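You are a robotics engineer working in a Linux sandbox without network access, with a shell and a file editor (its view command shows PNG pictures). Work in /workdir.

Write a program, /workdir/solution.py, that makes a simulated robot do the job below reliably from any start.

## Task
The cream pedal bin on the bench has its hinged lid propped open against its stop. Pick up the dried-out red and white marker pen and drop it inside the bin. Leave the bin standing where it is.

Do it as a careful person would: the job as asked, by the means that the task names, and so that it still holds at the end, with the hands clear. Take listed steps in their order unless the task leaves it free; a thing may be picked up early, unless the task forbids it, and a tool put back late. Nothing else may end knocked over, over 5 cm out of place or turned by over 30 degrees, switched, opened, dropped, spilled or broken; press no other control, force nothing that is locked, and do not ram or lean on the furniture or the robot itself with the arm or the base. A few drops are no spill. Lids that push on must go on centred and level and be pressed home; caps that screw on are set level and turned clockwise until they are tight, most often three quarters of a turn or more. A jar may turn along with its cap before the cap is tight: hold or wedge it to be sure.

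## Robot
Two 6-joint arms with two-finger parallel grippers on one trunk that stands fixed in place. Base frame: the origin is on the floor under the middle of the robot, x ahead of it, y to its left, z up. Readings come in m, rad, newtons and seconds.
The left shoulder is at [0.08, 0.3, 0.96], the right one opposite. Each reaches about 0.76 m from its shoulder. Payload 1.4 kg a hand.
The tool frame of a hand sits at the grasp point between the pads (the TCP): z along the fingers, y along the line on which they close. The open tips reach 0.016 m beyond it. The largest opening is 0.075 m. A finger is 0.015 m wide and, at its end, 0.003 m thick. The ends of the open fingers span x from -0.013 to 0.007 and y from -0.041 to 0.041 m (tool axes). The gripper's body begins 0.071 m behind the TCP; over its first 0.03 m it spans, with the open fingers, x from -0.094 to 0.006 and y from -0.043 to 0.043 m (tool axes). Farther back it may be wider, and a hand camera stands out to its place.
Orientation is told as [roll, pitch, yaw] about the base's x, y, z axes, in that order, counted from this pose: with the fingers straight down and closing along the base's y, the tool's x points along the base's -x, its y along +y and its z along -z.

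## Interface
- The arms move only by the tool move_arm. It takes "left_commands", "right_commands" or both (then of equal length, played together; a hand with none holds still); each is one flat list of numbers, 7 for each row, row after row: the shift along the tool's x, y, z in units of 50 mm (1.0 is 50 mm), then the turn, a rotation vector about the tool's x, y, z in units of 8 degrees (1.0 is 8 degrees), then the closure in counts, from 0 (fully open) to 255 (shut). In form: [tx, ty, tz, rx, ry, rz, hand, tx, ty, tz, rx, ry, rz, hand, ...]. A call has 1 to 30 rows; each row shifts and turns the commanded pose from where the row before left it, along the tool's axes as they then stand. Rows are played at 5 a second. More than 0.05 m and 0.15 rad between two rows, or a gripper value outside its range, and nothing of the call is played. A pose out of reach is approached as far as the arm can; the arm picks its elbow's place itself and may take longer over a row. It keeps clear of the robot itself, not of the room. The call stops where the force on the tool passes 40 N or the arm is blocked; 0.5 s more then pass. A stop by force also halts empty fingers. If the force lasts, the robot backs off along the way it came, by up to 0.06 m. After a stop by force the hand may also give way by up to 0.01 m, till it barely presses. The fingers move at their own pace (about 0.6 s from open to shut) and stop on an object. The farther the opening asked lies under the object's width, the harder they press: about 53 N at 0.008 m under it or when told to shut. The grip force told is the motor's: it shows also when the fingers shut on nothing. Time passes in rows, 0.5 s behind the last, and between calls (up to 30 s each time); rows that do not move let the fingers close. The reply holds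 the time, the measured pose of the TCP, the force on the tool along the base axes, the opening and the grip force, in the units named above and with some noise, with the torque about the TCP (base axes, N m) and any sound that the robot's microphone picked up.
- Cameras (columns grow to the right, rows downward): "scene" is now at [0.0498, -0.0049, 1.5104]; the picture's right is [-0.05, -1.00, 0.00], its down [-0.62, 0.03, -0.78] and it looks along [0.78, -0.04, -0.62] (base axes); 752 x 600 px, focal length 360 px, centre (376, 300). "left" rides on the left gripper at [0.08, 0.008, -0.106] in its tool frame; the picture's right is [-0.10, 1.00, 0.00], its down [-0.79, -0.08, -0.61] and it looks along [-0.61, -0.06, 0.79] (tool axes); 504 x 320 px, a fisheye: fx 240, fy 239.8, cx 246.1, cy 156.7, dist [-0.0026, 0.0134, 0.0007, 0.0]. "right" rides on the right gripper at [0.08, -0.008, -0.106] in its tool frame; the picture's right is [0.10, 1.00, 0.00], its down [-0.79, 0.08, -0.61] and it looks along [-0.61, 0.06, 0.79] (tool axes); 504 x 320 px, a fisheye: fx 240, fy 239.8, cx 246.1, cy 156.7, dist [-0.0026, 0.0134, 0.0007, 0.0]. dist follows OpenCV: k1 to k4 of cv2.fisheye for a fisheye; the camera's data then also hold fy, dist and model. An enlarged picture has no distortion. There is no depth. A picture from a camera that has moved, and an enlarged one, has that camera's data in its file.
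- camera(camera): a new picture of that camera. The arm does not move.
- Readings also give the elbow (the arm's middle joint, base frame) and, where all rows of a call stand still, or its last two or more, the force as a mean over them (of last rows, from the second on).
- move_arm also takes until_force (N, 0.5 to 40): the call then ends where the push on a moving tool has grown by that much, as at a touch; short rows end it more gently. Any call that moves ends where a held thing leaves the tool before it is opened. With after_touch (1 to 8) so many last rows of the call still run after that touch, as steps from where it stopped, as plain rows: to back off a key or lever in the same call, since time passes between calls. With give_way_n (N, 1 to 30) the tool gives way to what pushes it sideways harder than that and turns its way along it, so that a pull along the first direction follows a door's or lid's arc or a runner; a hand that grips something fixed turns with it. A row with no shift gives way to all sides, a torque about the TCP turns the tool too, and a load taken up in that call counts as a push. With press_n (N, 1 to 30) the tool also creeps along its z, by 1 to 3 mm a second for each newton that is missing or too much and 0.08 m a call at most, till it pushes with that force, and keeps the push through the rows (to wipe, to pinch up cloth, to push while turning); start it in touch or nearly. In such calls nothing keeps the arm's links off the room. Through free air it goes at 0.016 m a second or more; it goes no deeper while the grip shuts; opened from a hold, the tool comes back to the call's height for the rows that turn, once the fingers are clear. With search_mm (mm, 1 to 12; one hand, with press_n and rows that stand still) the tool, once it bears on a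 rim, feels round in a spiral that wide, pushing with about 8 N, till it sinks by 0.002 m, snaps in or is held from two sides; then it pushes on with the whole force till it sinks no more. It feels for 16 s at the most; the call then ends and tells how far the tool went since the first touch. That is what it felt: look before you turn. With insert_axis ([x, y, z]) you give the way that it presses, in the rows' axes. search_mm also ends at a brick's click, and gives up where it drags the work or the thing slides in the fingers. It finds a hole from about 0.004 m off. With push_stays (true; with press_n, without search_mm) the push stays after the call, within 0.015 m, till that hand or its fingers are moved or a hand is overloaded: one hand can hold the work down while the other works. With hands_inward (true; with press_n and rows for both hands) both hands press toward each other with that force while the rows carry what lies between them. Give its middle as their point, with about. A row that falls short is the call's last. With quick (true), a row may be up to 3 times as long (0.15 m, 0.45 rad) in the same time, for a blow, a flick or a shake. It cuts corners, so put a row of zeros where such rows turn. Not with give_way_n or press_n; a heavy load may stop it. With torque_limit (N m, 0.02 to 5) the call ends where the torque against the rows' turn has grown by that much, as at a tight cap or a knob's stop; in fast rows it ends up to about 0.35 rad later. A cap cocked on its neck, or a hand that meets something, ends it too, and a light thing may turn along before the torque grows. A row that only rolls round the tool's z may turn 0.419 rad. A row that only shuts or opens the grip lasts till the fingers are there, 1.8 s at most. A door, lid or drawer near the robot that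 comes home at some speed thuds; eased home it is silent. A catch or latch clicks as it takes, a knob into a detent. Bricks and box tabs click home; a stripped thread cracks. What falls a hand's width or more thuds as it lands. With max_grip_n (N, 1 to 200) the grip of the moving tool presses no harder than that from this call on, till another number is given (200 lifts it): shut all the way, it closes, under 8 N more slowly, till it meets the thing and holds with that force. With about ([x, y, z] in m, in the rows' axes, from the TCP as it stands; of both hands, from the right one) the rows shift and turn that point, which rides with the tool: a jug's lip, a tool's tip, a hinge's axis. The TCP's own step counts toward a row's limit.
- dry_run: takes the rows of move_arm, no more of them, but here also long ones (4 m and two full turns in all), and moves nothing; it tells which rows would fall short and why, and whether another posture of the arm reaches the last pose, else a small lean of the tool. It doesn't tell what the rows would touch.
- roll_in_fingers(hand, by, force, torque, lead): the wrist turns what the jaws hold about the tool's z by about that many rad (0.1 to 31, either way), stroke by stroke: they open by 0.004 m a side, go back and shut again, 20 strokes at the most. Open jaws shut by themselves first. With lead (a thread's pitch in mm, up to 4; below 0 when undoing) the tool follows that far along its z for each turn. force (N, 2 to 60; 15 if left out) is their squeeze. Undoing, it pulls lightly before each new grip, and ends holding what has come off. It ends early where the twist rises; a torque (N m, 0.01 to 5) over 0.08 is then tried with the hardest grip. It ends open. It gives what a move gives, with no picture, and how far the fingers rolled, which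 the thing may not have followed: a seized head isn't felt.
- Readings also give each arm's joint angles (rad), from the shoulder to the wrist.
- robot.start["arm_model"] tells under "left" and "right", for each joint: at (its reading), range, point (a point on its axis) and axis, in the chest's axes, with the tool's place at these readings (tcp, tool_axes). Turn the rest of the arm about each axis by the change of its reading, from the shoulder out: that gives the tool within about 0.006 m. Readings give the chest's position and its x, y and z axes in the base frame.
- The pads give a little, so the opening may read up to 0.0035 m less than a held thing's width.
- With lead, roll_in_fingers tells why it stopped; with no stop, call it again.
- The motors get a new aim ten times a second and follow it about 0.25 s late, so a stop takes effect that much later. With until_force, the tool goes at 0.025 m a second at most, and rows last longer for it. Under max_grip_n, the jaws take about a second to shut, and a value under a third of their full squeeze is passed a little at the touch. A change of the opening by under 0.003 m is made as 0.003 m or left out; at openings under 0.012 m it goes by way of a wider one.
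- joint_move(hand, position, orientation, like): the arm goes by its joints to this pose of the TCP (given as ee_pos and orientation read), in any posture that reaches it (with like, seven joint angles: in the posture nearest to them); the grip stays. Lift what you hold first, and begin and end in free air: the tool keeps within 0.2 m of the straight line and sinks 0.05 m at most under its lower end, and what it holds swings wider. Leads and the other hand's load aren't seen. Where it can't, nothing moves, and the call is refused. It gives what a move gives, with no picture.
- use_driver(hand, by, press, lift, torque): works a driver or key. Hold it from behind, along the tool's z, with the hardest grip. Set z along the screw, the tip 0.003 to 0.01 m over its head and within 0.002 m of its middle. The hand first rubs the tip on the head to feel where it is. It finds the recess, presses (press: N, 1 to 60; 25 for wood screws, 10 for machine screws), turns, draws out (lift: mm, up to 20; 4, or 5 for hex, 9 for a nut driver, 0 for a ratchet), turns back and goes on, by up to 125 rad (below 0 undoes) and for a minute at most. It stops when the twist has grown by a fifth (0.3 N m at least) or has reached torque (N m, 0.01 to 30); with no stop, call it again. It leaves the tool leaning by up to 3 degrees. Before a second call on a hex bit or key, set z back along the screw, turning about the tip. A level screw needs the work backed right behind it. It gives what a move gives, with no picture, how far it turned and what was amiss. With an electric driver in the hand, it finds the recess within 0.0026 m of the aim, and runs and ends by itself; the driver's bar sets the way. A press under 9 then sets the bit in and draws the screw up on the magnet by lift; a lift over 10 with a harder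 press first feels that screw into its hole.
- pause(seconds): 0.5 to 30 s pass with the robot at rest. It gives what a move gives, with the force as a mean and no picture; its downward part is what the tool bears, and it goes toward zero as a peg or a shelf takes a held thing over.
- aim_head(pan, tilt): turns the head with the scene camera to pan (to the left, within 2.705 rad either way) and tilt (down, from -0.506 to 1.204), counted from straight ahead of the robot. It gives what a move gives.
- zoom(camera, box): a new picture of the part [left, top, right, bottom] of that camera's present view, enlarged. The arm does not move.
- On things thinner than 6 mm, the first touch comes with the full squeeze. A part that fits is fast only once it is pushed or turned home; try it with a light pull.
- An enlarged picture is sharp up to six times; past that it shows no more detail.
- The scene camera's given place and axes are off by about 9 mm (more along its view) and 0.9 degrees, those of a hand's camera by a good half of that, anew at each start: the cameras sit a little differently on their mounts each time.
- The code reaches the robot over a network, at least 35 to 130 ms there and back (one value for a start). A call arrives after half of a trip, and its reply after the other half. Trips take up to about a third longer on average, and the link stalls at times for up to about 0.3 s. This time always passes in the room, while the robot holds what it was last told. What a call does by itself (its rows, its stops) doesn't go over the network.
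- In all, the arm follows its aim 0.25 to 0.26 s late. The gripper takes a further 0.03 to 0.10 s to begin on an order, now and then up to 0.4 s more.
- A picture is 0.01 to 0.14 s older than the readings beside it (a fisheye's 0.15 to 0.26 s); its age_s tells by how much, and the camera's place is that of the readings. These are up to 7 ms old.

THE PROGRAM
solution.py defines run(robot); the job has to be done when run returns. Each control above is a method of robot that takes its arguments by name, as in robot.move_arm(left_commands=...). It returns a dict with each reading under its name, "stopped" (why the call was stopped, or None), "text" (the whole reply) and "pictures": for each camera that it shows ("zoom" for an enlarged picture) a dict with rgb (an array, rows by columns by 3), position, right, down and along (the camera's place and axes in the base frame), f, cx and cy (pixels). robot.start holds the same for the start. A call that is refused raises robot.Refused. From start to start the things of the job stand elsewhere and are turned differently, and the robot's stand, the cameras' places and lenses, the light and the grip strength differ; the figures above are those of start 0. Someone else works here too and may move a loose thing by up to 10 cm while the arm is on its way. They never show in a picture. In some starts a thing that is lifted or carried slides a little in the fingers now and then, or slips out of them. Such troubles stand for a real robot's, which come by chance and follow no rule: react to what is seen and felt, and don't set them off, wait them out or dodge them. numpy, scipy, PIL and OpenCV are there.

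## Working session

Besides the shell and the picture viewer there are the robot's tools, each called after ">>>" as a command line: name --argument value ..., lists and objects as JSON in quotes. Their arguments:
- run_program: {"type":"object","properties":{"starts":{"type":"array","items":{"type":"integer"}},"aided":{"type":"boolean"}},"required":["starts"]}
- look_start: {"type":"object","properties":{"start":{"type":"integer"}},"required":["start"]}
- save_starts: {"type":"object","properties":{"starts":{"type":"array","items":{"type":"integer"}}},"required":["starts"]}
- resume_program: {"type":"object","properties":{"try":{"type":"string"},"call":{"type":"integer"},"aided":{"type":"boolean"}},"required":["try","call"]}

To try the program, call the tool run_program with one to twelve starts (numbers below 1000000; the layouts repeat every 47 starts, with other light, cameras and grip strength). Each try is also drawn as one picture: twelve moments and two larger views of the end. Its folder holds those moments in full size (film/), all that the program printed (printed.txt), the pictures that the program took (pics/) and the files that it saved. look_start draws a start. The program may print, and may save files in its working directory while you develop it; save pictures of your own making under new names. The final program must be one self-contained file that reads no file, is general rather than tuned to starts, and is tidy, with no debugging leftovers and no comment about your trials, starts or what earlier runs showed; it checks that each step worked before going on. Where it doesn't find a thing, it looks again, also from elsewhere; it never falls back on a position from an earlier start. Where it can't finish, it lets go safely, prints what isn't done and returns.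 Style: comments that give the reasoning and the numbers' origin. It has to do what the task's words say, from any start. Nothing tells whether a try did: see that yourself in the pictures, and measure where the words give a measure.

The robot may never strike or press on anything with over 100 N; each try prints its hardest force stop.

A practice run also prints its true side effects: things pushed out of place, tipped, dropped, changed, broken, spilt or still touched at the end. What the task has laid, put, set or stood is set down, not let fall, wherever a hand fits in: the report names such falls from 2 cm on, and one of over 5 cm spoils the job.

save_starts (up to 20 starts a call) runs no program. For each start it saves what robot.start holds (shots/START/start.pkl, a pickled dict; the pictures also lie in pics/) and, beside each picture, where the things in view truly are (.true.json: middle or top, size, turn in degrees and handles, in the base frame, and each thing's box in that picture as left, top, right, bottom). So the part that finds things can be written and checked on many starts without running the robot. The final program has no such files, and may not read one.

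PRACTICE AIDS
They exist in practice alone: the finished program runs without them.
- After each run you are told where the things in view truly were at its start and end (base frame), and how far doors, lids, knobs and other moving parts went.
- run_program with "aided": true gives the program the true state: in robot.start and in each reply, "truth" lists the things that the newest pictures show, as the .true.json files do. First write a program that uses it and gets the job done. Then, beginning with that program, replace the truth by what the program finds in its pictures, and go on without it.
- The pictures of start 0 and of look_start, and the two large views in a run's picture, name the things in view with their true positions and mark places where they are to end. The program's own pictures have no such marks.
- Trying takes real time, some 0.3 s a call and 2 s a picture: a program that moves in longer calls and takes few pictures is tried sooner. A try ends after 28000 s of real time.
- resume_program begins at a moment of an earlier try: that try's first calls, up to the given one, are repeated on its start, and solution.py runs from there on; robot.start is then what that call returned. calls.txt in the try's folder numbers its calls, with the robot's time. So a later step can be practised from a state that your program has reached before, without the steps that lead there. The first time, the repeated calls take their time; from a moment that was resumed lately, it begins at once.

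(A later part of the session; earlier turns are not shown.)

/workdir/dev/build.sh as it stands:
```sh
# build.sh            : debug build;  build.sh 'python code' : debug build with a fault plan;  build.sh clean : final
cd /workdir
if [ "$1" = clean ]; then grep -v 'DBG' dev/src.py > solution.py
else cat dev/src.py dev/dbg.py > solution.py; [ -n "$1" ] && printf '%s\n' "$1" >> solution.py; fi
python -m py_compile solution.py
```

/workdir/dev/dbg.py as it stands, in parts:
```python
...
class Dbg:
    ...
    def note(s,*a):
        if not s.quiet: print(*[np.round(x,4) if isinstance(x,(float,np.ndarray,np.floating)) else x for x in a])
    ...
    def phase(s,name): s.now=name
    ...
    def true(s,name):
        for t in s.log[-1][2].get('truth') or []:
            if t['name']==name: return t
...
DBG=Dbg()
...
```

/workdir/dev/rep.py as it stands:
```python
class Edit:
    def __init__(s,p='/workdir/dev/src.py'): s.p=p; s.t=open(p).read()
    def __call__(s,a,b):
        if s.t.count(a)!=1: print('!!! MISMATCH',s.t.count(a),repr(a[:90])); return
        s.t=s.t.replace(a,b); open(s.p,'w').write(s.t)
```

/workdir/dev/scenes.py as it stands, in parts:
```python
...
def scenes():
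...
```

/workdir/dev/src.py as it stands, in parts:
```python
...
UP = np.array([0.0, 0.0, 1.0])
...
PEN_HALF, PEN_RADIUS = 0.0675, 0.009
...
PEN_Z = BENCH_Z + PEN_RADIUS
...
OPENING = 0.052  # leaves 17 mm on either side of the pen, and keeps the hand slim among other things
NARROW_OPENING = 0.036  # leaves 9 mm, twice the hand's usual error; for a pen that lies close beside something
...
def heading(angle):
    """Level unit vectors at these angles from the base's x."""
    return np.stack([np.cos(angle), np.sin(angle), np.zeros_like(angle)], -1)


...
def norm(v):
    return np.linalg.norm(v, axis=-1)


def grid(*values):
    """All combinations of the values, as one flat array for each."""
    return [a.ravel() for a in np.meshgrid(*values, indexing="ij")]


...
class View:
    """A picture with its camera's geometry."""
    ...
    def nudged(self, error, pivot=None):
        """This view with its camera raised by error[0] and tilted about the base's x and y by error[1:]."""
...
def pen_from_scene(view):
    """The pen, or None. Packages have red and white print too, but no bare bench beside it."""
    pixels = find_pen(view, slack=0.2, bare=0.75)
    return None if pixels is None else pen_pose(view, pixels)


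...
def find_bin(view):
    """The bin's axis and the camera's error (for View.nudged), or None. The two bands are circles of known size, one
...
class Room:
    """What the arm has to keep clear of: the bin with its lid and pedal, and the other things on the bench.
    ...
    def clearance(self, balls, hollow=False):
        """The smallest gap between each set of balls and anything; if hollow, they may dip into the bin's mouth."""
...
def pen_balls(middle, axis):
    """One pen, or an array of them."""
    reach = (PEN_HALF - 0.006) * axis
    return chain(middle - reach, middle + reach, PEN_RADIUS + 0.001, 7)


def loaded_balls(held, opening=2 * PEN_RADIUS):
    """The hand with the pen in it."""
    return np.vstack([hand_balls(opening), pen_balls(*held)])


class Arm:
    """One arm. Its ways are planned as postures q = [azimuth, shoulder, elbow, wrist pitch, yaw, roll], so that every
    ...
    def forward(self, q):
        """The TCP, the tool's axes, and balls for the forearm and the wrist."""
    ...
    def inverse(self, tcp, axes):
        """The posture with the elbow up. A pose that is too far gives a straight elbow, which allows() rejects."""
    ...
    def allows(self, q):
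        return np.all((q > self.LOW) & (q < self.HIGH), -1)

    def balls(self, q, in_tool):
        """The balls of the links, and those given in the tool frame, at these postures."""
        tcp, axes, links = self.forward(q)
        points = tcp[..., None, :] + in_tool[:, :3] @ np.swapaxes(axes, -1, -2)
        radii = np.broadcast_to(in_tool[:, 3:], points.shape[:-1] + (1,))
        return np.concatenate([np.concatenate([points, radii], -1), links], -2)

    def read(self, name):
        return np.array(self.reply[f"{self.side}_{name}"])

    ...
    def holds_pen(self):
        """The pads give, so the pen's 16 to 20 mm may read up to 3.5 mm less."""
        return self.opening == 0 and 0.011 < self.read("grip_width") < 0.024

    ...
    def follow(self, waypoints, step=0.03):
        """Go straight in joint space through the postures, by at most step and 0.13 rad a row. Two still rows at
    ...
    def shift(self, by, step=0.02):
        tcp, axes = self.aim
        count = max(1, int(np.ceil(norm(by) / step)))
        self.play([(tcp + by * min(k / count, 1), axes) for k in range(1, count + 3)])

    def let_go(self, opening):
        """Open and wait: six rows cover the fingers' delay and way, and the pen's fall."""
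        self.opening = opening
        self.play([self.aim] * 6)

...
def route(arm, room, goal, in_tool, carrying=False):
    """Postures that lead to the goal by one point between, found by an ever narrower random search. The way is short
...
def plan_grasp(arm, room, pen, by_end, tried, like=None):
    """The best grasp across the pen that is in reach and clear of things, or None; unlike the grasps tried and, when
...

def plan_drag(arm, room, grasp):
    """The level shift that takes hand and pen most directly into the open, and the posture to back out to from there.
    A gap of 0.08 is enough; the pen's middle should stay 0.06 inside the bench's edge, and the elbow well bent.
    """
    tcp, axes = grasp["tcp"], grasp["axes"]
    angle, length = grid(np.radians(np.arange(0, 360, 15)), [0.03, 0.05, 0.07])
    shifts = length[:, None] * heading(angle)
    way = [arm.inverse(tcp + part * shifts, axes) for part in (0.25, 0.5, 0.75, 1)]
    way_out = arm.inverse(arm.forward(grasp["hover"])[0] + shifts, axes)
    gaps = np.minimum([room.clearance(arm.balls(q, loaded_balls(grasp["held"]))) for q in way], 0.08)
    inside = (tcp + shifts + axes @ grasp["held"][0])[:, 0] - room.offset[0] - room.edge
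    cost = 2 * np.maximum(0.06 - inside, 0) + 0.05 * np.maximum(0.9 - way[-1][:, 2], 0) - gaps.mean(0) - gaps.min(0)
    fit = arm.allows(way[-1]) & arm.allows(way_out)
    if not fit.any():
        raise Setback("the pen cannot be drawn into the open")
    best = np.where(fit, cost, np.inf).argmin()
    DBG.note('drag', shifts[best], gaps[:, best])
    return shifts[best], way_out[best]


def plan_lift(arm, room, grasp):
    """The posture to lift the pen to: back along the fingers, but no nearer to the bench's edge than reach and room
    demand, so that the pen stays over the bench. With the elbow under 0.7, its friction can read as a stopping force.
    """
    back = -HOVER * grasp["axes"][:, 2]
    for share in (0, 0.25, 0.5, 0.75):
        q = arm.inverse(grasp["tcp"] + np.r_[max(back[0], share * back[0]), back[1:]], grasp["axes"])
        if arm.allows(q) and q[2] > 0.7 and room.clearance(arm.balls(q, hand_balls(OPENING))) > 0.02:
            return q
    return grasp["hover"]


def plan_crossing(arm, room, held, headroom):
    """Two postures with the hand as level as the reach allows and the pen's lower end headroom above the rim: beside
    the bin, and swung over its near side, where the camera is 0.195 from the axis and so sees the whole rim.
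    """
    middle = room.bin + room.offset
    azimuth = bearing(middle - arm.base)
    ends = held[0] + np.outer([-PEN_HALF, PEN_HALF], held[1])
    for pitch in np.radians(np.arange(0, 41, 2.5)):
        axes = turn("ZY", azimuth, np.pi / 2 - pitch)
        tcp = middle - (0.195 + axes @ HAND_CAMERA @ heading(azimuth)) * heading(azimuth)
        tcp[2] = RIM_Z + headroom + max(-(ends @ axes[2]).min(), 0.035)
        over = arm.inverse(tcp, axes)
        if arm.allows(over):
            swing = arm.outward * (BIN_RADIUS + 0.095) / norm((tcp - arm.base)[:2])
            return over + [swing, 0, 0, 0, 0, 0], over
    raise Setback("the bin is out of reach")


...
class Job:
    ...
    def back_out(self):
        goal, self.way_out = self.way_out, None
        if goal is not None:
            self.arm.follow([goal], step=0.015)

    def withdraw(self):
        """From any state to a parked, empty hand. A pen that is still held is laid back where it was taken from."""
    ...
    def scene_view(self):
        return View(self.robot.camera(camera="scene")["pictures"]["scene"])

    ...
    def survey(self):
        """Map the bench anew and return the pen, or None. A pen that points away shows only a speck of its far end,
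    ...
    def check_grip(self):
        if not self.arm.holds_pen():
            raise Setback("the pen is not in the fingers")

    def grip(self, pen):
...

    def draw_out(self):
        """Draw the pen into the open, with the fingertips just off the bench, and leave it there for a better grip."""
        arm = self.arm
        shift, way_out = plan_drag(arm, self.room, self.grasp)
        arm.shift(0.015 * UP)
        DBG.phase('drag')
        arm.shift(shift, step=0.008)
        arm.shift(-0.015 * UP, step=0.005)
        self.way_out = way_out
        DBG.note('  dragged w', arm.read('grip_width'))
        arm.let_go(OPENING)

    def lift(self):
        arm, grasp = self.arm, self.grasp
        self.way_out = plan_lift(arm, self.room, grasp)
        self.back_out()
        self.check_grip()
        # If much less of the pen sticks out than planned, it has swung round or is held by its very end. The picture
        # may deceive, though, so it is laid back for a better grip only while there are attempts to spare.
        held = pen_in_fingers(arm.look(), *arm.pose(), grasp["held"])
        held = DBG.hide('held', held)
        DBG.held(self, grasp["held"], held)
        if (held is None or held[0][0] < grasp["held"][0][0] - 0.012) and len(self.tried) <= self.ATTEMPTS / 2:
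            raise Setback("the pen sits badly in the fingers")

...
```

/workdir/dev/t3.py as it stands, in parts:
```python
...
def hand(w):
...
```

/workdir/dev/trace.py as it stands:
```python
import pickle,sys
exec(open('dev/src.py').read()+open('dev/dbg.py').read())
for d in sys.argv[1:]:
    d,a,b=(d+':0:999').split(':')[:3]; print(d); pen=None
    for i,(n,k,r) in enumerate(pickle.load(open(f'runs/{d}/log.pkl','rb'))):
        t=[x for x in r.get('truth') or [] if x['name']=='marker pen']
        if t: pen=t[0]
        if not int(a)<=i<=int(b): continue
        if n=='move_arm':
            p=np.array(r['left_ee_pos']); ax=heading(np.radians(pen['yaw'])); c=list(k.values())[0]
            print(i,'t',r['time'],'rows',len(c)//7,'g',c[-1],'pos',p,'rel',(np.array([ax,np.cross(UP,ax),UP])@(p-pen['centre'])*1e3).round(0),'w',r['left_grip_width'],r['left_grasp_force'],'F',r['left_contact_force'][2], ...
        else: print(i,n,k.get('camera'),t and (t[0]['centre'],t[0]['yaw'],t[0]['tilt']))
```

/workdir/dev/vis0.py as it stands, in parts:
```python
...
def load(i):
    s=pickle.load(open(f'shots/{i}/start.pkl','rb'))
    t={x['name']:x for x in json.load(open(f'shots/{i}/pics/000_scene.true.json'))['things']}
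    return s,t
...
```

View /workdir/dev/o.png

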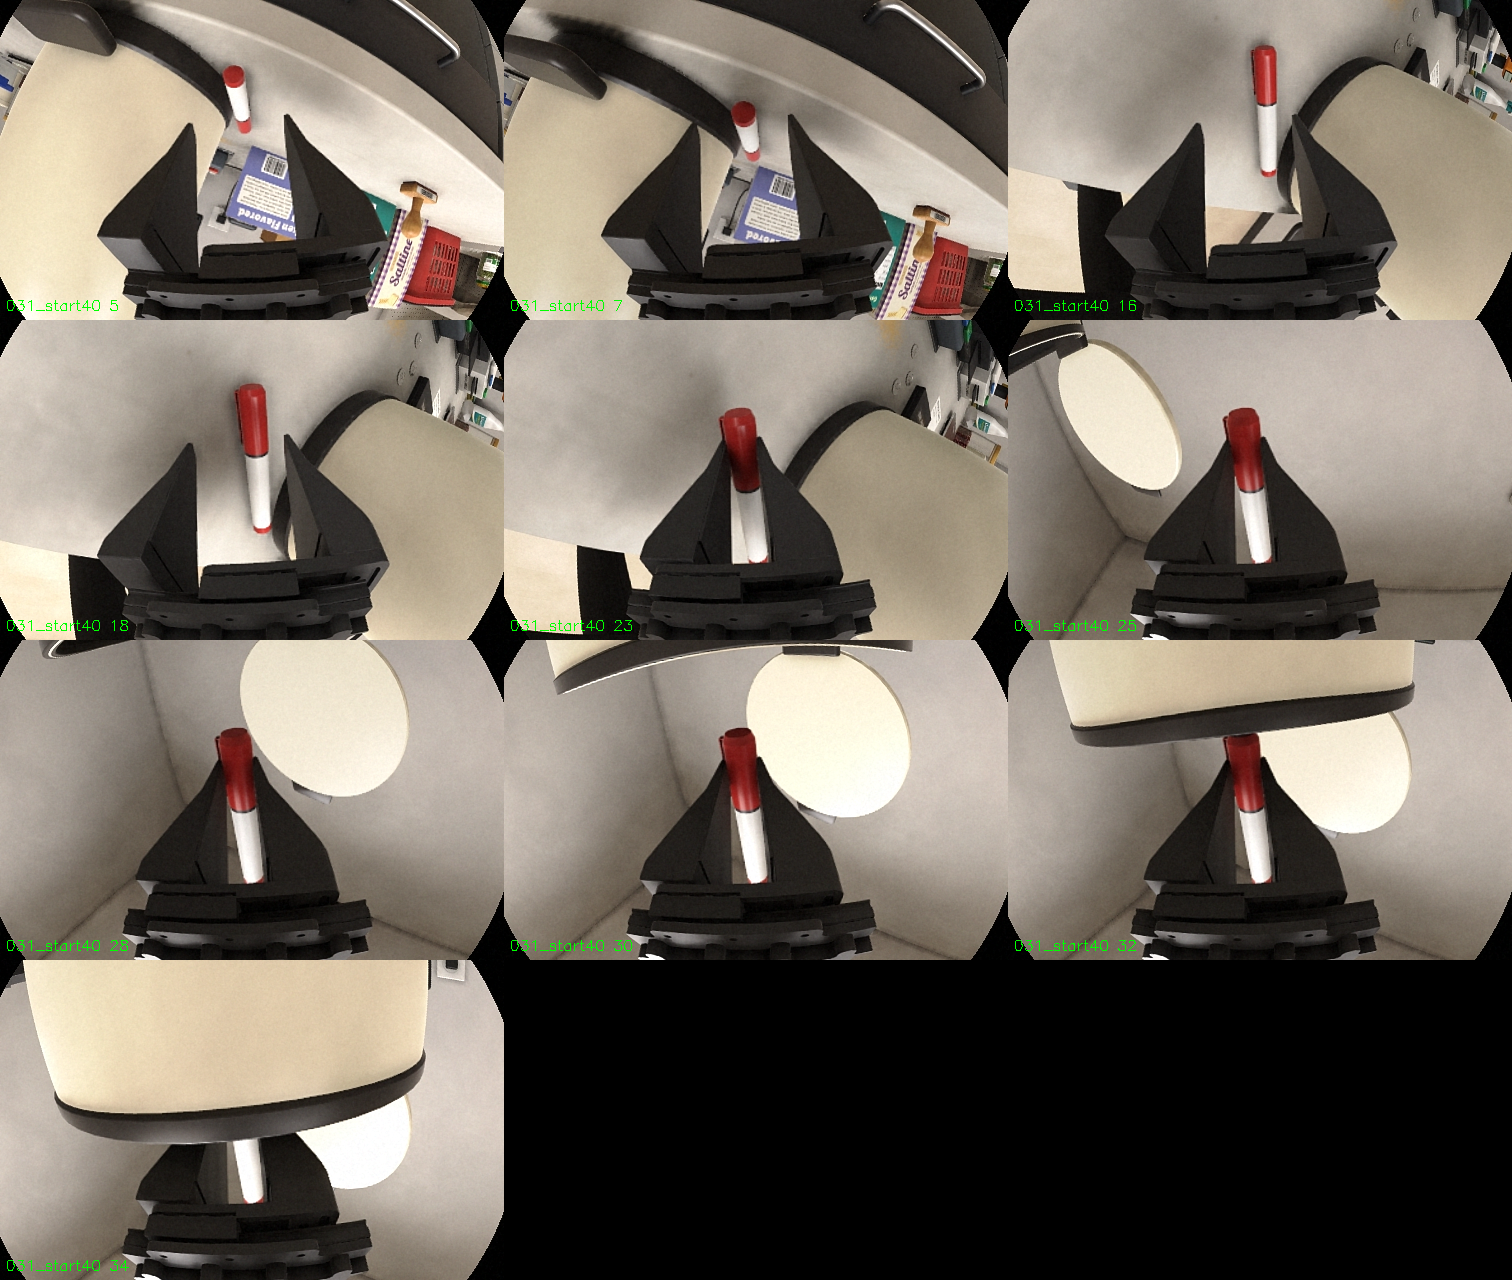

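```bash
cd /workdir && python - <<'E'
import sys; sys.path.insert(0,'/workdir/dev')
from rep import Edit
rep=Edit()
rep('''        """From any state to a parked, empty hand. A pen that is still held is laid back where it was taken from."""
        arm = self.arm
        if arm.opening < NARROW_OPENING and not arm.holds_pen():
''','''        """From any state to a parked, empty hand. A pen that is still held is laid back where it was taken from.
        Fingers that shut on nothing stay shut, since opening them on the bench shoves the hand sideways.
        """
        arm = self.arm
        if arm.opening == 0 and arm.read("grip_width") > 0.003 and not arm.holds_pen():
''')
E
cat > dev/stage.py <<'E'
_run=Job.run
def staged(job):
    rng=DBG.rng; DBG.quiet=True
    job.withdraw(); pen=job.survey(); room=job.room; arm=job.arm
    for n in range(400):
        if KIND=='bin':
            a=np.radians(rng.uniform(75,145)); gap=rng.uniform(0.006,0.028)
            c=room.bin+(0.132+gap)*heading(a)+rng.uniform(-0.045,0.045)*heading(a-np.pi/2); c[2]=PEN_Z; tp=(c,heading(a-np.pi/2))
        else:
            c=np.array([rng.uniform(0.5,0.75),rng.uniform(0.05,0.4),PEN_Z]); tp=(c,heading(rng.uniform(0,7)))
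            gap=room.clearance(pen_balls(*tp))
            if not 0.004<gap<0.02 or norm((c-room.bin)[:2])<0.22: continue
        if c[0]<room.edge+0.045 or room.clearance(pen_balls(*tp))<0.002: continue
        g=plan_grasp(arm,room,tp,True,[])
        if g is None: continue
        al,pi=DBG.last[:2]
        DBG.target=lambda cost,along,pitch,lean,skew,by_end: cost+200*(abs(along-al)>0.001)+(np.degrees(pitch)-pi)**2
        h=plan_grasp(arm,room,pen,True,[]); ok=h is not None and h['cost']<30
        if ok: break
        DBG.target=None
    try:
        for k in range(3):
            try:
                job.grip(pen); break
            except Setback as w:
                print('stage',w); job.withdraw(); pen=job.survey(); job.tried=[]
        DBG.target=None; room=job.room; job.back_out()
        g=plan_grasp(arm,room,(tp[0]+room.offset,tp[1]),True,[]) or g
        arm.follow(route(arm,room,g['hover'],loaded_balls(g['held']),carrying=True))
        arm.follow([g['close'],g['q']],step=0.01); arm.shift(-0.003*UP); job.grasp=g
        job.way_out=g['hover']; arm.let_go(0.03)
    except Setback as w: print('stage',w)
    DBG.target=None; job.withdraw(); job.tried=[]; job.scene_view()
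    t=DBG.true('marker pen'); b=DBG.true('pedal bin'); DBG.quiet=False
    if t and b:
        P=t['centre']+np.outer(np.linspace(-PEN_HALF,PEN_HALF,41),heading(np.radians(t['yaw'])))
        DBG.note('STAGED at call',len(DBG.log)-1,t['centre'],t['yaw'],'bin',b['centre'][:2],'gap',norm((P-b['centre'])[:,:2]).min()-0.132,'aimed',gap)
    return _run(job)
Job.run=staged
DBG.held=lambda *a:None
E
sh dev/build.sh "KIND='bin'
$(cat dev/stage.py)"; python - <<'E'
import pickle
exec(open('/workdir/dev/src.py').read()+open('/workdir/dev/dbg.py').read())
DBG.quiet=True
for i,(s,pic,t) in sorted(pickle.load(open('/workdir/dev/scenes.pkl','rb')).items()):
    v=View(pic); b,e=find_bin(v); v=v.nudged(e); pen=pen_from_scene(v)
    if pen is None: continue
    room=Room(v,b,pen)
    class R: start=s
    arm=Arm(R,'left'); c=[plan_grasp(arm,room,pen,e,[]) for e in (False,True)]
    print(i,[g and round(float(g['cost']),1) for g in c],end='; ')
E
```

```text
0 [1.7, 6.2]; 1 [0.2, 4.2]; 2 [0.3, 4.3]; 3 [0.9, 5.0]; 4 [0.3, 4.4]; 5 [1.2, 5.0]; 6 [0.5, 4.3]; 7 [0.4, 4.6]; 8 [0.6, 4.5]; 9 [0.4, 4.5]; 10 [0.0, 4.0]; 11 [1.5, 5.4]; 12 [0.5, 4.5]; 13 [1.3, 5.1]; 15 [0.3, 4.2]; 16 [0.1, 4.1]; 17 [0.4, 4.3]; 18 [0.2, 4.1]; 19 [0.2, 4.2]; 20 [1.9, 5.6]; 21 [0.7, 4.9]; 22 [0.7, 4.4]; 25 [1.6, 7.2]; 27 [2.2, 5.5]; 31 [3.4, 7.4]; 32 [0.8, 4.5]; 35 [2.4, 7.6]; 
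```

>>> run_program --starts '[0,5,12,19,26,33]' --aided true

```text
start 0: the program ran to its end; ended at 100 s after 55 calls; force stops 0; side effects: none; picture: runs/032_start0/film.png
truly, at the start (base frame, m): marker pen middle [0.634, 0.236, 0.869], turned 144.0 degrees; pedal bin middle [0.671, -0.075, 1.032], turned -90.0 degrees; rubber stamp middle [0.631, 0.345, 0.899], turned -90.0 degrees; pedal middle [0.521, -0.075, 0.899], turned to -0.0 degrees (shut 0.0, open 6.0); cash drawer middle [0.667, 0.17, 0.749], slid to 0.0 (shut 0.0, open 0.27); left bench cupboard door middle [0.549, -0.291, 0.486], turned to 0.0 degrees (shut 0.0, open 108.0); chicken cracker box middle [0.824, 0.205, 0.927], turned 95.0 degrees
truly, at the end (base frame, m): pedal bin middle [0.671, -0.075, 1.032], turned -90.0 degrees; pedal middle [0.521, -0.075, 0.899], turned to -0.0 degrees (shut 0.0, open 6.0); rubber stamp middle [0.631, 0.345, 0.899], turned -90.0 degrees; left bench cupboard door middle [0.549, -0.291, 0.486], turned to 0.0 degrees (shut 0.0, open 108.0)
truly, parts that move: pedal turns from 0 (shut) to 6 (open) degrees: -0 at the start, -0 to -0 on the way, -0 at the end; cash drawer slides from 0 (shut) to 270 (open) mm: 0 at the start, 0 to 0 on the way, 0 at the end; left bench cupboard door turns from 0 (shut) to 108 (open) degrees: 0 at the start, 0 to 0 on the way, 0 at the end; flap turns from 0 (shut) to 170 (open) degrees: -0 at the start, -0 to -0 on the way, -0 at the end; flap turns from 0 (shut) to 170 (open) degrees: -0 at the start, -0 to -0 on the way, -0 at the end; flap turns from 0 (shut) to 170 (open) degrees: -0 at the start, -0 to -0 on the way, -0 at the end; flap turns from 0 (shut) to 170 (open) degrees: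 -0 at the start, -0 to -0 on the way, -0 at the end; pedal bin lid turns from 0 (shut) to 94 (open) degrees: 94 at the start, 94 to 94 on the way, 94 at the end
stage the pen is no longer where it was seen
STAGED at call 26 [0.593, 0.066, 0.869] -168.0 bin [0.671, -0.075] gap 0.0221 aimed 0.0148
survey [-8.  3.] pen [0.5893 0.0692] [-4.  3.]
  option left along -0.03 p/l/s [ 40. -12.   0.] gap 0.016 cost 6.0
  by end
grasp left along -0.03 p/l/s [ 40. -12.   0.] gap 0.016 cost 6.2
  by end
  bench 2 -7.1 pressed [ 1. -0. 13.] F 4.4
  rim 0.025 47 [ 28.   2. -11.]
drop D 0.719 margin 0.054 gap 0.027 above 0.062 roll/pitch [0. 0.]
  DROP true r,z 0.016 1.269 true-est [ 4. -3. -7.]
   90.7 ['heard: thud']
The pen is in the bin.

start 5: the program ran to its end; ended at 81 s after 43 calls; force stops 0; side effects: none; picture: runs/032_start5/film.png
truly, at the start (base frame, m): marker pen middle [0.631, 0.147, 0.869], turned -45.0 degrees; pedal bin middle [0.671, -0.125, 1.032], turned -90.0 degrees; pedal middle [0.521, -0.125, 0.899], turned to -0.0 degrees (shut 0.0, open 6.0); rubber stamp middle [0.631, 0.295, 0.899], turned -90.0 degrees; cash drawer middle [0.667, 0.12, 0.749], slid to 0.0 (shut 0.0, open 0.27); left bench cupboard door middle [0.549, -0.341, 0.486], turned to 0.0 degrees (shut 0.0, open 108.0); butter cracker box middle [0.828, 0.357, 0.966], turned 84.0 degrees
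truly, at the end (base frame, m): marker pen middle [0.693, -0.137, 0.892], turned -53.0 degrees; pedal bin middle [0.671, -0.125, 1.032], turned -90.0 degrees; pedal middle [0.521, -0.125, 0.899], turned to -0.0 degrees (shut 0.0, open 6.0); rubber stamp middle [0.631, 0.295, 0.899], turned -90.0 degrees; left bench cupboard door middle [0.549, -0.341, 0.486], turned to 0.0 degrees (shut 0.0, open 108.0)
truly, parts that move: pedal turns from 0 (shut) to 6 (open) degrees: -0 at the start, -0 to -0 on the way, -0 at the end; cash drawer slides from 0 (shut) to 270 (open) mm: 0 at the start, 0 to 0 on the way, 0 at the end; left bench cupboard door turns from 0 (shut) to 108 (open) degrees: 0 at the start, 0 to 0 on the way, 0 at the end; flap turns from 0 (shut) to 170 (open) degrees: -0 at the start, -0 to -0 on the way, -0 at the end; flap turns from 0 (shut) to 170 (open) degrees: -0 at the start, -0 to -0 on the way, -0 at the end; flap turns from 0 (shut) to 170 (open) degrees: -0 at the start, -0 to -0 on the way, -0 at the end; flap turns from 0 (shut) to 170 (open) degrees: -0 at the start, -0 to -0 on the way, -0 at the end; flap turns from 0 (shut) to 170 (open) degrees: -0 at the start, -0 to -0 on the way, -0 at the end
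STAGED at call 18 [0.571, -0.012, 0.869] 18.0 bin [0.671, -0.125] gap 0.0064 aimed 0.0096
survey [15. -6.] pen [ 0.5929 -0.0173] [22. -5.]
  option left along -0.03 p/l/s [ 25. -21.   0.] gap 0.006 cost 10.8
  option left along -0.055 p/l/s [ 20. -18.   0.] gap 0.005 cost 14.5
grasp left along -0.03 p/l/s [ 20. -24.   0.] gap 0.005 cost 12.1
  bench 0 5.1 pressed [ 0. -1. 15.] F 5.9
  rim 0.045 35 [-13.   1.   9.]
drop D 0.738 margin 0.053 gap 0.029 above 0.085 roll/pitch [0.  7.5]
  DROP true r,z 0.052 1.281 true-est [ -2. -15. -16.]
   71.7 ['heard: thud, thud']
The pen is in the bin.

start 12: the program ran to its end; ended at 119 s after 64 calls; force stops 0; side effects: none; picture: runs/032_start12/film.png
truly, at the start (base frame, m): marker pen middle [0.531, 0.163, 0.869], turned -83.0 degrees; pedal bin middle [0.621, -0.125, 1.032], turned -90.0 degrees; rubber stamp middle [0.581, 0.295, 0.899], turned -90.0 degrees; pedal middle [0.471, -0.125, 0.899], turned to -0.0 degrees (shut 0.0, open 6.0); cash drawer middle [0.617, 0.12, 0.749], slid to 0.0 (shut 0.0, open 0.27); butter cracker box middle [0.778, 0.357, 0.966], turned 84.0 degrees; chicken cracker box middle [0.774, 0.155, 0.927], turned 95.0 degrees; left bench cupboard door middle [0.499, -0.341, 0.486], turned to 0.0 degrees (shut 0.0, open 108.0); flap middle [0.774, 0.155, 0.994], turned to -0.0 degrees (shut 0.0, open 170.0); flap middle [0.778, 0.357, 1.072], turned to -0.0 degrees (shut 0.0, open 170.0); stock card middle [0.825, -0.36, 0.86], turned -93.0 degrees
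truly, at the end (base frame, m): marker pen middle [0.615, -0.157, 0.893], turned -59.0 degrees; pedal bin middle [0.621, -0.125, 1.032], turned -90.0 degrees; pedal middle [0.471, -0.125, 0.899], turned to -0.0 degrees (shut 0.0, open 6.0); rubber stamp middle [0.581, 0.295, 0.899], turned -90.0 degrees; left bench cupboard door middle [0.499, -0.341, 0.486], turned to 0.0 degrees (shut 0.0, open 108.0); stock card middle [0.825, -0.36, 0.86], turned -93.0 degrees
truly, parts that move: pedal turns from 0 (shut) to 6 (open) degrees: -0 at the start, -0 to -0 on the way, -0 at the end; cash drawer slides from 0 (shut) to 270 (open) mm: 0 at the start, 0 to 0 on the way, 0 at the end; left bench cupboard door turns from 0 (shut) to 108 (open) degrees: 0 at the start, 0 to 0 on the way, 0 at the end; flap turns from 0 (shut) to 170 (open) degrees: -0 at the start, -0 to -0 on the way, -0 at the end; flap turns from 0 (shut) to 170 (open) degrees: -0 at the start, -0 to -0 on the way, -0 at the end; flap turns from 0 (shut) to 170 (open) degrees: -0 at the start, -0 to -0 on the way, -0 at the end; void key slides from 0 (shut) to 3 (open) mm: -0 at the start, -0 to -0 on the way, -0 at the end; total key slides from 0 (shut) to 3 (open) mm: -0 at the start, -0 to -0 on the way, -0 at the end
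STAGED at call 19 [0.555, 0.019, 0.87] 23.0 bin [0.621, -0.125] gap 0.0263 aimed 0.0236
survey [-5. -7.] pen [0.5541 0.0112] [-1. -8.]
  option left along -0.03 p/l/s [ 35. -18.   0.] gap 0.006 cost 10.7
grasp left along -0.055 p/l/s [ 35. -18.   0.] gap 0.019 cost 9.9
  bench 2 -8.7 pressed [ 1. -0. 11.] F 4.0
drag [-0.035   0.0606  0.    ] [0.0358 0.0524 0.0692 0.08  ]
  dragged w 0.0154
survey [-4. -7.] pen [0.5226 0.0688] [-1. -7.]
grasp left along -0.03 p/l/s [ 5. -9.  0.] gap 0.039 cost 0.6
  bench 1 -0.5 pressed [ 1.  0. 14.] F 6.6
  rim 0.025 55 [  5. -12. -10.]
drop D 0.715 margin 0.06 gap 0.032 above 0.071 roll/pitch [0. 0.]
  DROP true r,z 0.048 1.269 true-est [  4.  -6. -10.]
   108.8 ['heard: thud']
The pen is in the bin.

start 19: the program ran to its end; ended at 58 s after 37 calls; force stops 0; side effects: marker on the floor; picture: runs/032_start19/film.png
truly, at the start (base frame, m): marker pen middle [0.49, 0.186, 0.869], turned -119.0 degrees; pedal bin middle [0.621, -0.125, 1.032], turned -90.0 degrees; rubber stamp middle [0.581, 0.295, 0.899], turned -90.0 degrees; pedal middle [0.471, -0.125, 0.899], turned to -0.0 degrees (shut 0.0, open 6.0); cash drawer middle [0.617, 0.12, 0.749], slid to 0.0 (shut 0.0, open 0.27); butter cracker box middle [0.778, 0.357, 0.966], turned 84.0 degrees; chicken cracker box middle [0.774, 0.155, 0.927], turned 95.0 degrees; left bench cupboard door middle [0.499, -0.341, 0.486], turned to 0.0 degrees (shut 0.0, open 108.0); flap middle [0.774, 0.155, 0.994], turned to -0.0 degrees (shut 0.0, open 170.0); flap middle [0.778, 0.357, 1.072], turned to -0.0 degrees (shut 0.0, open 170.0); stock card middle [0.825, -0.36, 0.86], turned -93.0 degrees
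truly, at the end (base frame, m): marker pen middle [0.536, 0.036, 0.01], turned -38.0 degrees; pedal bin middle [0.621, -0.125, 1.032], turned -90.0 degrees; rubber stamp middle [0.581, 0.295, 0.899], turned -90.0 degrees
truly, parts that move: pedal turns from 0 (shut) to 6 (open) degrees: -0 at the start, -0 to -0 on the way, -0 at the end; cash drawer slides from 0 (shut) to 270 (open) mm: 0 at the start, 0 to 0 on the way, -0 at the end; left bench cupboard door turns from 0 (shut) to 108 (open) degrees: 0 at the start, 0 to 0 on the way, 0 at the end; flap turns from 0 (shut) to 170 (open) degrees: -0 at the start, -0 to -0 on the way, -0 at the end; flap turns from 0 (shut) to 170 (open) degrees: -0 at the start, -0 to -0 on the way, -0 at the end; flap turns from 0 (shut) to 170 (open) degrees: -0 at the start, -0 to -0 on the way, -0 at the end; flap turns from 0 (shut) to 170 (open) degrees: -0 at the start, -0 to -0 on the way, -0 at the end; ink pad lid turns from 0 (shut) to 180 (open) degrees: -0 at the start, -0 to -0 on the way, -0 at the end
stage the arm was stopped (stopped in row 7 (left hand): the held thing left the tool; the commanded pose is now the measured one)
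STAGED at call 15 [0.536, 0.036, 0.01] -38.0 bin [0.621, -0.125] gap -0.0084 aimed 0.0278
  lookout [-0.3     0.0934  1.5476  1.0506  0.      0.    ] True 0.1528
  lookout [0.1    0.0934 1.5476 1.0506 0.     0.    ] True 0.1334
  lookout [0.5    0.0934 1.5476 1.0506 0.     0.    ] True 0.2043
  lookout [0.3    0.0923 1.5489 1.0505 0.     0.    ] True 0.0355
  lookout [-0.1     0.0923  1.5489  1.0505  0.      0.    ] True 0.0995
  lookout [-0.5     0.0923  1.5489  1.0505  0.      0.    ] True 0.2009
Not done: the pen has not been put in the bin; it is nowhere to be seen.

start 26: the program ran to its end; ended at 115 s after 65 calls; force stops 0; side effects: none; picture: runs/032_start26/film.png
truly, at the start (base frame, m): marker pen middle [0.565, 0.1, 0.869], turned 142.0 degrees; pedal bin middle [0.623, -0.13, 1.032], turned -89.0 degrees; pedal middle [0.473, -0.132, 0.899], turned to -0.0 degrees (shut 0.0, open 6.0); rubber stamp middle [0.631, 0.295, 0.899], turned -90.0 degrees; cash drawer middle [0.667, 0.12, 0.749], slid to 0.0 (shut 0.0, open 0.27); left bench cupboard door middle [0.549, -0.341, 0.486], turned to 0.0 degrees (shut 0.0, open 108.0); butter cracker box middle [0.828, 0.357, 0.966], turned 84.0 degrees; ink pad lid middle [0.833, -0.225, 0.876], turned to -0.0 degrees (shut 0.0, open 180.0)
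truly, at the end (base frame, m): marker pen middle [0.651, -0.162, 0.894], turned 144.0 degrees; pedal bin middle [0.623, -0.13, 1.032], turned -89.0 degrees; pedal middle [0.473, -0.132, 0.899], turned to -0.0 degrees (shut 0.0, open 6.0); left bench cupboard door middle [0.549, -0.341, 0.486], turned to 0.0 degrees (shut 0.0, open 108.0); rubber stamp middle [0.631, 0.295, 0.899], turned -90.0 degrees
truly, parts that move: pedal turns from 0 (shut) to 6 (open) degrees: -0 at the start, -0 to -0 on the way, -0 at the end; cash drawer slides from 0 (shut) to 270 (open) mm: 0 at the start, 0 to 0 on the way, 0 at the end; left bench cupboard door turns from 0 (shut) to 108 (open) degrees: 0 at the start, 0 to 0 on the way, 0 at the end; ink pad lid turns from 0 (shut) to 180 (open) degrees: -0 at the start, -0 to -0 on the way, -0 at the end; flap turns from 0 (shut) to 170 (open) degrees: -0 at the start, -0 to -0 on the way, -0 at the end; flap turns from 0 (shut) to 170 (open) degrees: -0 at the start, -0 to -0 on the way, -0 at the end; flap turns from 0 (shut) to 170 (open) degrees: -0 at the start, -0 to -0 on the way, -0 at the end; flap turns from 0 (shut) to 170 (open) degrees: -0 at the start, -0 to -0 on the way, -0 at the end
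STAGED at call 20 [0.635, 0.02, 0.869] -175.0 bin [0.623, -0.13] gap 0.0164 aimed 0.0143
survey [-6. -2.] pen [0.6367 0.017 ] [ 2. -3.]
  option left along 0.0 p/l/s [ 35. -21.   0.] gap -0.005 cost 18.1
  option left along -0.055 p/l/s [ 25. -18.   0.] gap 0.002 cost 16.2
  route gap 0.0114 ends 0.1234 0.0114
grasp left along -0.055 p/l/s [ 25. -18.   0.] gap 0.002 cost 16.7
  by end
  bench 2 -4.7 pressed [ 1. -1. 15.] F 6.6
drag [-0.0181  0.0676  0.    ] [0.0289 0.0477 0.0666 0.08  ]
  dragged w 0.0178
survey [-6. -2.] pen [0.6216 0.0754] [ 2. -4.]
grasp left along -0.03 p/l/s [25. -9.  0.] gap 0.044 cost 1.3
  bench 1 -4.2 pressed [ 2. -3. 11.] F 3.0
  rim 0.025 56 [ 16.   5. -14.]
drop D 0.706 margin 0.058 gap 0.03 above 0.068 roll/pitch [ 0.  -2.5]
  DROP true r,z 0.039 1.268 true-est [-11.  -0. -11.]
   105.0 ['heard: thud']
The pen is in the bin.

start 33: the program ran to its end; ended at 113 s after 59 calls; force stops 0; side effects: none; picture: runs/032_start33/film.png
truly, at the start (base frame, m): marker pen middle [0.503, 0.067, 0.869], turned 16.0 degrees; pedal bin middle [0.521, -0.125, 1.032], turned -90.0 degrees; rubber stamp middle [0.481, 0.295, 0.899], turned -90.0 degrees; pedal middle [0.371, -0.125, 0.899], turned to -0.0 degrees (shut 0.0, open 6.0); cash drawer middle [0.517, 0.12, 0.749], slid to 0.0 (shut 0.0, open 0.27); butter cracker box middle [0.678, 0.357, 0.966], turned 84.0 degrees; chicken cracker box middle [0.674, 0.155, 0.927], turned 95.0 degrees; flap middle [0.674, 0.155, 0.994], turned to -0.0 degrees (shut 0.0, open 170.0); flap middle [0.678, 0.357, 1.072], turned to -0.0 degrees (shut 0.0, open 170.0); graham cracker box middle [0.768, 0.327, 0.955], turned 94.0 degrees; saltine cracker box middle [0.716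, 0.509, 0.983], turned -89.0 degrees; flap middle [0.768, 0.327, 1.05], turned to -0.0 degrees (shut 0.0, open 170.0); coin middle [0.67, -0.11, 0.861], turned 60.0 degrees; left bench cupboard door middle [0.399, -0.341, 0.486], turned to 0.0 degrees (shut 0.0, open 108.0); stock card middle [0.725, -0.36, 0.86], turned -93.0 degrees; top bench drawer unit drawer middle [0.608, 0.64, 0.736], slid to 0.0 (shut 0.0, open 0.495)
truly, at the end (base frame, m): marker pen middle [0.547, -0.102, 0.892], turned -40.0 degrees; pedal bin middle [0.521, -0.125, 1.032], turned -90.0 degrees; pedal middle [0.371, -0.125, 0.899], turned to -0.0 degrees (shut 0.0, open 6.0); rubber stamp middle [0.481, 0.295, 0.899], turned -90.0 degrees; left bench cupboard door middle [0.399, -0.341, 0.486], turned to 0.0 degrees (shut 0.0, open 108.0); saltine cracker box middle [0.716, 0.509, 0.983], turned -89.0 degrees; top bench drawer unit drawer middle [0.608, 0.64, 0.736], slid to 0.0 (shut 0.0, open 0.495); butter cracker box middle [0.678, 0.357, 0.966], turned 84.0 degrees; flap middle [0.678, 0.357, 1.072], turned to -0.0 degrees (shut 0.0, open 170.0); stock card middle [0.725, -0.36, 0.86], turned -93.0 degrees; flap middle [0.716, 0.509, 1.107], turned to -0.0 degrees (shut 0.0, open 170.0)
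truly, parts that move: pedal turns from 0 (shut) to 6 (open) degrees: -0 at the start, -0 to -0 on the way, -0 at the end; cash drawer slides from 0 (shut) to 270 (open) mm: 0 at the start, 0 to 0 on the way, 0 at the end; flap turns from 0 (shut) to 170 (open) degrees: -0 at the start, -0 to -0 on the way, -0 at the end; flap turns from 0 (shut) to 170 (open) degrees: -0 at the start, -0 to -0 on the way, -0 at the end; flap turns from 0 (shut) to 170 (open) degrees: -0 at the start, -0 to -0 on the way, -0 at the end; left bench cupboard door turns from 0 (shut) to 108 (open) degrees: 0 at the start, 0 to 0 on the way, 0 at the end; top bench drawer unit drawer slides from 0 (shut) to 495 (open) mm: 0 at the start, 0 to 0 on the way, 0 at the end; flap turns from 0 (shut) to 170 (open) degrees: -0 at the start, -0 to -0 on the way, -0 at the end
STAGED at call 18 [0.502, 0.017, 0.868] 14.0 bin [0.521, -0.125] gap 0.0104 aimed 0.0236
survey [  9. -10.] pen [0.5145 0.0065] [ 12. -10.]
  option left along -0.03 p/l/s [ 40. -33. -10.] gap -0.005 cost 21.2
  option left along 0.055 p/l/s [ 15. -33.   0.] gap 0.014 cost 14.1
grasp left along 0.055 p/l/s [ 10. -33.   0.] gap 0.015 cost 13.8
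  bench 0 5.4 pressed [-3. -3. 15.] F 3.4
drag [-0.0606  0.035   0.    ] [0.0191 0.0325 0.0455 0.0587]
  dragged w 0.0163
survey [  9. -10.] pen [0.4616 0.0314] [ 13. -10.]
grasp left along -0.03 p/l/s [ 35. -15.   0.] gap 0.03 cost 3.2
  bench 0 0.9 pressed [-6. -1. 11.] F 5.8
  rim 0.025 51 [-2.  5.  2.]
drop D 0.626 margin 0.058 gap 0.033 above 0.054 roll/pitch [  0. -10.]
  DROP true r,z 0.014 1.258 true-est [  1. -11.  -9.]
   104.2 ['heard: thud']
The pen is in the bin.
```

```bash
cd /workdir && python dev/trace.py 032_start19:3:16; python - <<'E'
import pickle,glob,numpy as np
# pen's start place relative to the bench's edge, over all logged layouts
S=pickle.load(open('/workdir/dev/scenes.pkl','rb')); out=[]
for i,(s,pic,t) in sorted(S.items()):
    e=t['rubber stamp']['centre'][0]-0.112; m=t['marker pen']; out.append((round((m['centre'][0]-e)*1e3),round(m['yaw'])))
print(sorted(out))
for f in sorted(glob.glob('/workdir/runs/*/log.pkl')):
    log=pickle.load(open(f,'rb'))
    if len(log[0])!=3: continue
    for i,(n,k,r) in enumerate(log):
        if r.get('stopped') and 'left the tool' in r['stopped']:
            before=[x for j in range(i) for x in (log[j][2].get('truth') or []) if x['name']=='marker pen' and x['centre'][2]<0.875]
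            after=[x for j in range(i+1,len(log)) for x in (log[j][2].get('truth') or []) if x['name']=='marker pen']
            print(f.split('/')[-2],i,'tcp',r['left_ee_pos'],'from',before[-1]['centre'] if before else None,'to',after[0]['centre'] if after else None)
E
```

```text
032_start19
3 camera scene ([0.49, 0.186, 0.869], -119.0, 0)
4 t 10.5 rows 19 g 78.0 pos [0.4362 0.127  0.9492] rel [ 78. -18.  80.] w 0.052 0.0 F -0.5  
5 camera left ([0.49, 0.186, 0.869], -119.0, 0)
6 t 12.8 rows 7 g 78.0 pos [0.4459 0.1142 0.9163] rel [84. -4. 47.] w 0.052 0.1 F 0.6  
7 camera left ([0.49, 0.186, 0.869], -119.0, 0)
8 t 15.0 rows 7 g 133.0 pos [0.4556 0.1269 0.8815] rel [68. -1. 12.] w 0.036 0.0 F 1.1  
9 t 16.3 rows 3 g 133.0 pos [0.4555 0.1274 0.8771] rel [68. -2.  8.] w 0.036 0.0 F 2.5  
10 t 17.5 rows 3 g 133.0 pos [0.4555 0.1271 0.8767] rel [68. -2.  8.] w 0.0358 0.1 F 6.2  
11 t 19.9 rows 8 g 255.0 pos [0.4608 0.1246 0.877 ] rel [68. -2.  8.] w 0.0191 55.6 F 5.5  
12 t 22.3 rows 9 g 255.0 pos [0.4354 0.1051 0.9372] rel [-130.   49.  777.] w 0.0 40.0 F -0.4  stopped in row 7 (left hand): 
13 t 27.1 rows 20 g 255.0 pos [0.3039 0.5502 1.0005] rel [-499.  262.  990.] w 0.0 39.4 F 1.2 thud 
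14 joint_move None ([0.536, 0.036, 0.01], -38.0, 126)
15 camera scene ([0.536, 0.036, 0.01], -38.0, 126)
16 camera scene ([0.536, 0.036, 0.01], -38.0, 126)
[(21, -119), (31, 66), (40, -27), (44, 99), (54, -160), (56, -176), (56, -107), (60, 78), (61, -40), (62, -83), (64, 74), (71, -25), (71, 100), (72, -72), (72, 117), (74, -74), (93, -2), (93, 7), (96, -164), (97, -127), (104, -75), (108, 0), (112, -45), (112, 31), (115, 144), (125, 70), (129, -143), (133, 75)]
020_start71 21 tcp [0.4618, 0.1518, 0.9268] from [0.544, 0.201, 0.869] to [0.506, 0.187, 0.869]
020_start71 51 tcp [0.5832, 0.0042, 1.3078] from [0.507, 0.187, 0.869] to [0.583, -0.102, 0.894]
020_start73 13 tcp [0.5089, 0.1483, 0.9144] from [0.567, 0.099, 0.869] to [0.544, 0.116, 0.869]
021_start71 13 tcp [0.5441, 0.1536, 0.9131] from [0.603, 0.185, 0.87] to [0.592, 0.183, 0.87]
021_start71 26 tcp [0.5196, 0.1394, 0.9315] from [0.596, 0.177, 0.87] to [0.568, 0.174, 0.87]
021_start73 13 tcp [0.5226, 0.1306, 0.9418] from [0.565, 0.099, 0.869] to [0.547, 0.106, 0.869]
023_start62 33 tcp [0.469, 0.1515, 0.9441] from [0.528, 0.144, 0.869] to [0.504, 0.144, 0.869]
025_start110 20 tcp [0.305, 0.5497, 1.0012] from [0.607, 0.083, 0.869] to [0.572, 0.093, 0.87]
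026_start53 19 tcp [0.5375, 0.1206, 0.9306] from [0.554, 0.143, 0.869] to [0.562, 0.135, 0.87]
026_start53 33 tcp [0.6378, 0.1442, 1.1515] from [0.564, 0.133, 0.87] to [0.55, 0.198, 0.869]
032_start19 12 tcp [0.4354, 0.1051, 0.9372] from [0.492, 0.185, 0.869] to [0.536, 0.036, 0.01]
```

```bash
cd /workdir && cp dev/src.py dev/src_v2.py && python - <<'E'
p='dev/src.py'; s=open(p).read()
i=s.index('def plan_drag('); j=s.index('def plan_crossing(')
s=s[:i]+'''def plan_lift(arm, room, grasp):
    """Postures that lift the pen 0.02, take it up to 0.07 aside, and from there back along the fingers.

    The step aside keeps the pen's middle 0.09 inside the bench's edge, where it can be picked up again if it slips.
    It brings a pen held by its end into the open. It also keeps the elbow bent, since the friction of a nearly straight
    one can read as a stopping force.
    """
    tcp, axes = arm.aim
    back = arm.forward(grasp["hover"])[0] - grasp["tcp"]
    angle, length = grid(np.radians(np.arange(0, 360, 15)), [0, 0.02, 0.035, 0.05, 0.07])
    aside = length[:, None] * heading(angle)
    way = np.stack([arm.inverse(tcp + 0.02 * UP + part * aside + rise * back, axes)
                    for part, rise in ((0, 0), (0.33, 0), (0.67, 0), (1, 0), (1, 1))])
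    gaps = room.clearance(arm.balls(way, loaded_balls(grasp["held"])))
    inside = (tcp + axes @ grasp["held"][0] + aside - room.offset)[:, 0] + min(back[0], 0) - room.edge
    cost = (np.mean((np.maximum((0.08 if grasp["by_end"] else 0.045) - gaps, 0) / 0.008) ** 2, 0) + (length / 0.07) ** 2
            + (np.maximum(0.09 - inside, 0) / 0.015) ** 2 + (np.maximum(0.75 - way[3:, :, 2].min(0), 0) / 0.08) ** 2)
    best = np.where(arm.allows(way[3:]).all(0) | (length == 0), cost, np.inf).argmin()
    DBG.note('  lift', aside[best, :2], 'gaps', gaps[:, best].round(3), 'inside', inside[[0, best]].round(3), 'elbow', way[3:, best, 2].round(2))
    return way[[0, 3, 4], best]


'''+s[j:]
i=s.index('    def draw_out('); j=s.index('        # If much less of the pen')
print(s[i:j])
s=s[:i]+'''    def draw_out(self):
        """Draw the pen into the open by its end, and lay it down there for a better grip."""
        *way, self.way_out = plan_lift(self.arm, self.room, self.grasp)
        DBG.phase('drag')
        self.arm.follow(way, step=0.01)
        self.arm.shift(-0.02 * UP, step=0.005)
        DBG.note('  dragged w', self.arm.read('grip_width'))
        self.arm.let_go(OPENING)

    def lift(self):
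        arm, grasp = self.arm, self.grasp
        way = plan_lift(arm, self.room, grasp)
        self.way_out = way[-1]
        DBG.phase('lift')
        arm.follow(way, step=0.015)
        self.way_out = None
        self.check_grip()
'''+s[j:]
open(p,'w').write(s)
E
cat > dev/e3.py <<'E'
import pickle
exec(open('/workdir/dev/src.py').read()+open('/workdir/dev/dbg.py').read())
for i,(s,pic,t) in sorted(pickle.load(open('/workdir/dev/scenes.pkl','rb')).items()):
    v=View(pic); b,e=find_bin(v); v=v.nudged(e); pen=pen_from_scene(v)
    if pen is None: continue
    room=Room(v,b,pen)
    class R: start=s
    arm=Arm(R,'left'); DBG.quiet=True; g=plan_grasp(arm,room,pen,False,[]); DBG.quiet=False
    arm.aim=(g['tcp']-0.01*UP,g['axes']); print(i,round(DBG.last[1]),end=''); plan_lift(arm,room,g)
E
python dev/e3.py
```

```text
    def draw_out(self):
        """Draw the pen into the open, with the fingertips just off the bench, and leave it there for a better grip."""
        arm = self.arm
        shift, way_out = plan_drag(arm, self.room, self.grasp)
        arm.shift(0.015 * UP)
        DBG.phase('drag')
        arm.shift(shift, step=0.008)
        arm.shift(-0.015 * UP, step=0.005)
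        self.way_out = way_out
        DBG.note('  dragged w', arm.read('grip_width'))
        arm.let_go(OPENING)

    def lift(self):
        arm, grasp = self.arm, self.grasp
        self.way_out = plan_lift(arm, self.room, grasp)
        self.back_out()
        self.check_grip()

0 20Traceback (most recent call last):
  File "/workdir/dev/e3.py", line 9, in <module>
    arm.aim=(g['tcp']-0.01*UP,g['axes']); print(i,round(DBG.last[1]),end=''); plan_lift(arm,room,g)
                                                                              ~~~~~~~~~^^^^^^^^^^^^
  File "<string>", line 683, in plan_lift
  File "<string>", line 496, in balls
  File "<string>", line 465, in forward
  File "<string>", line 48, in turn
  File "scipy/spatial/transform/_rotation.pyx", line 1428, in scipy.spatial.transform._rotation.Rotation.from_euler
  File "scipy/spatial/transform/_rotation.pyx", line 541, in scipy.spatial.transform._rotation._format_angles
ValueError: Expected `angles` to be at most 2-dimensional with width equal to number of axes specified, got (5, 120, 2) for shape
```

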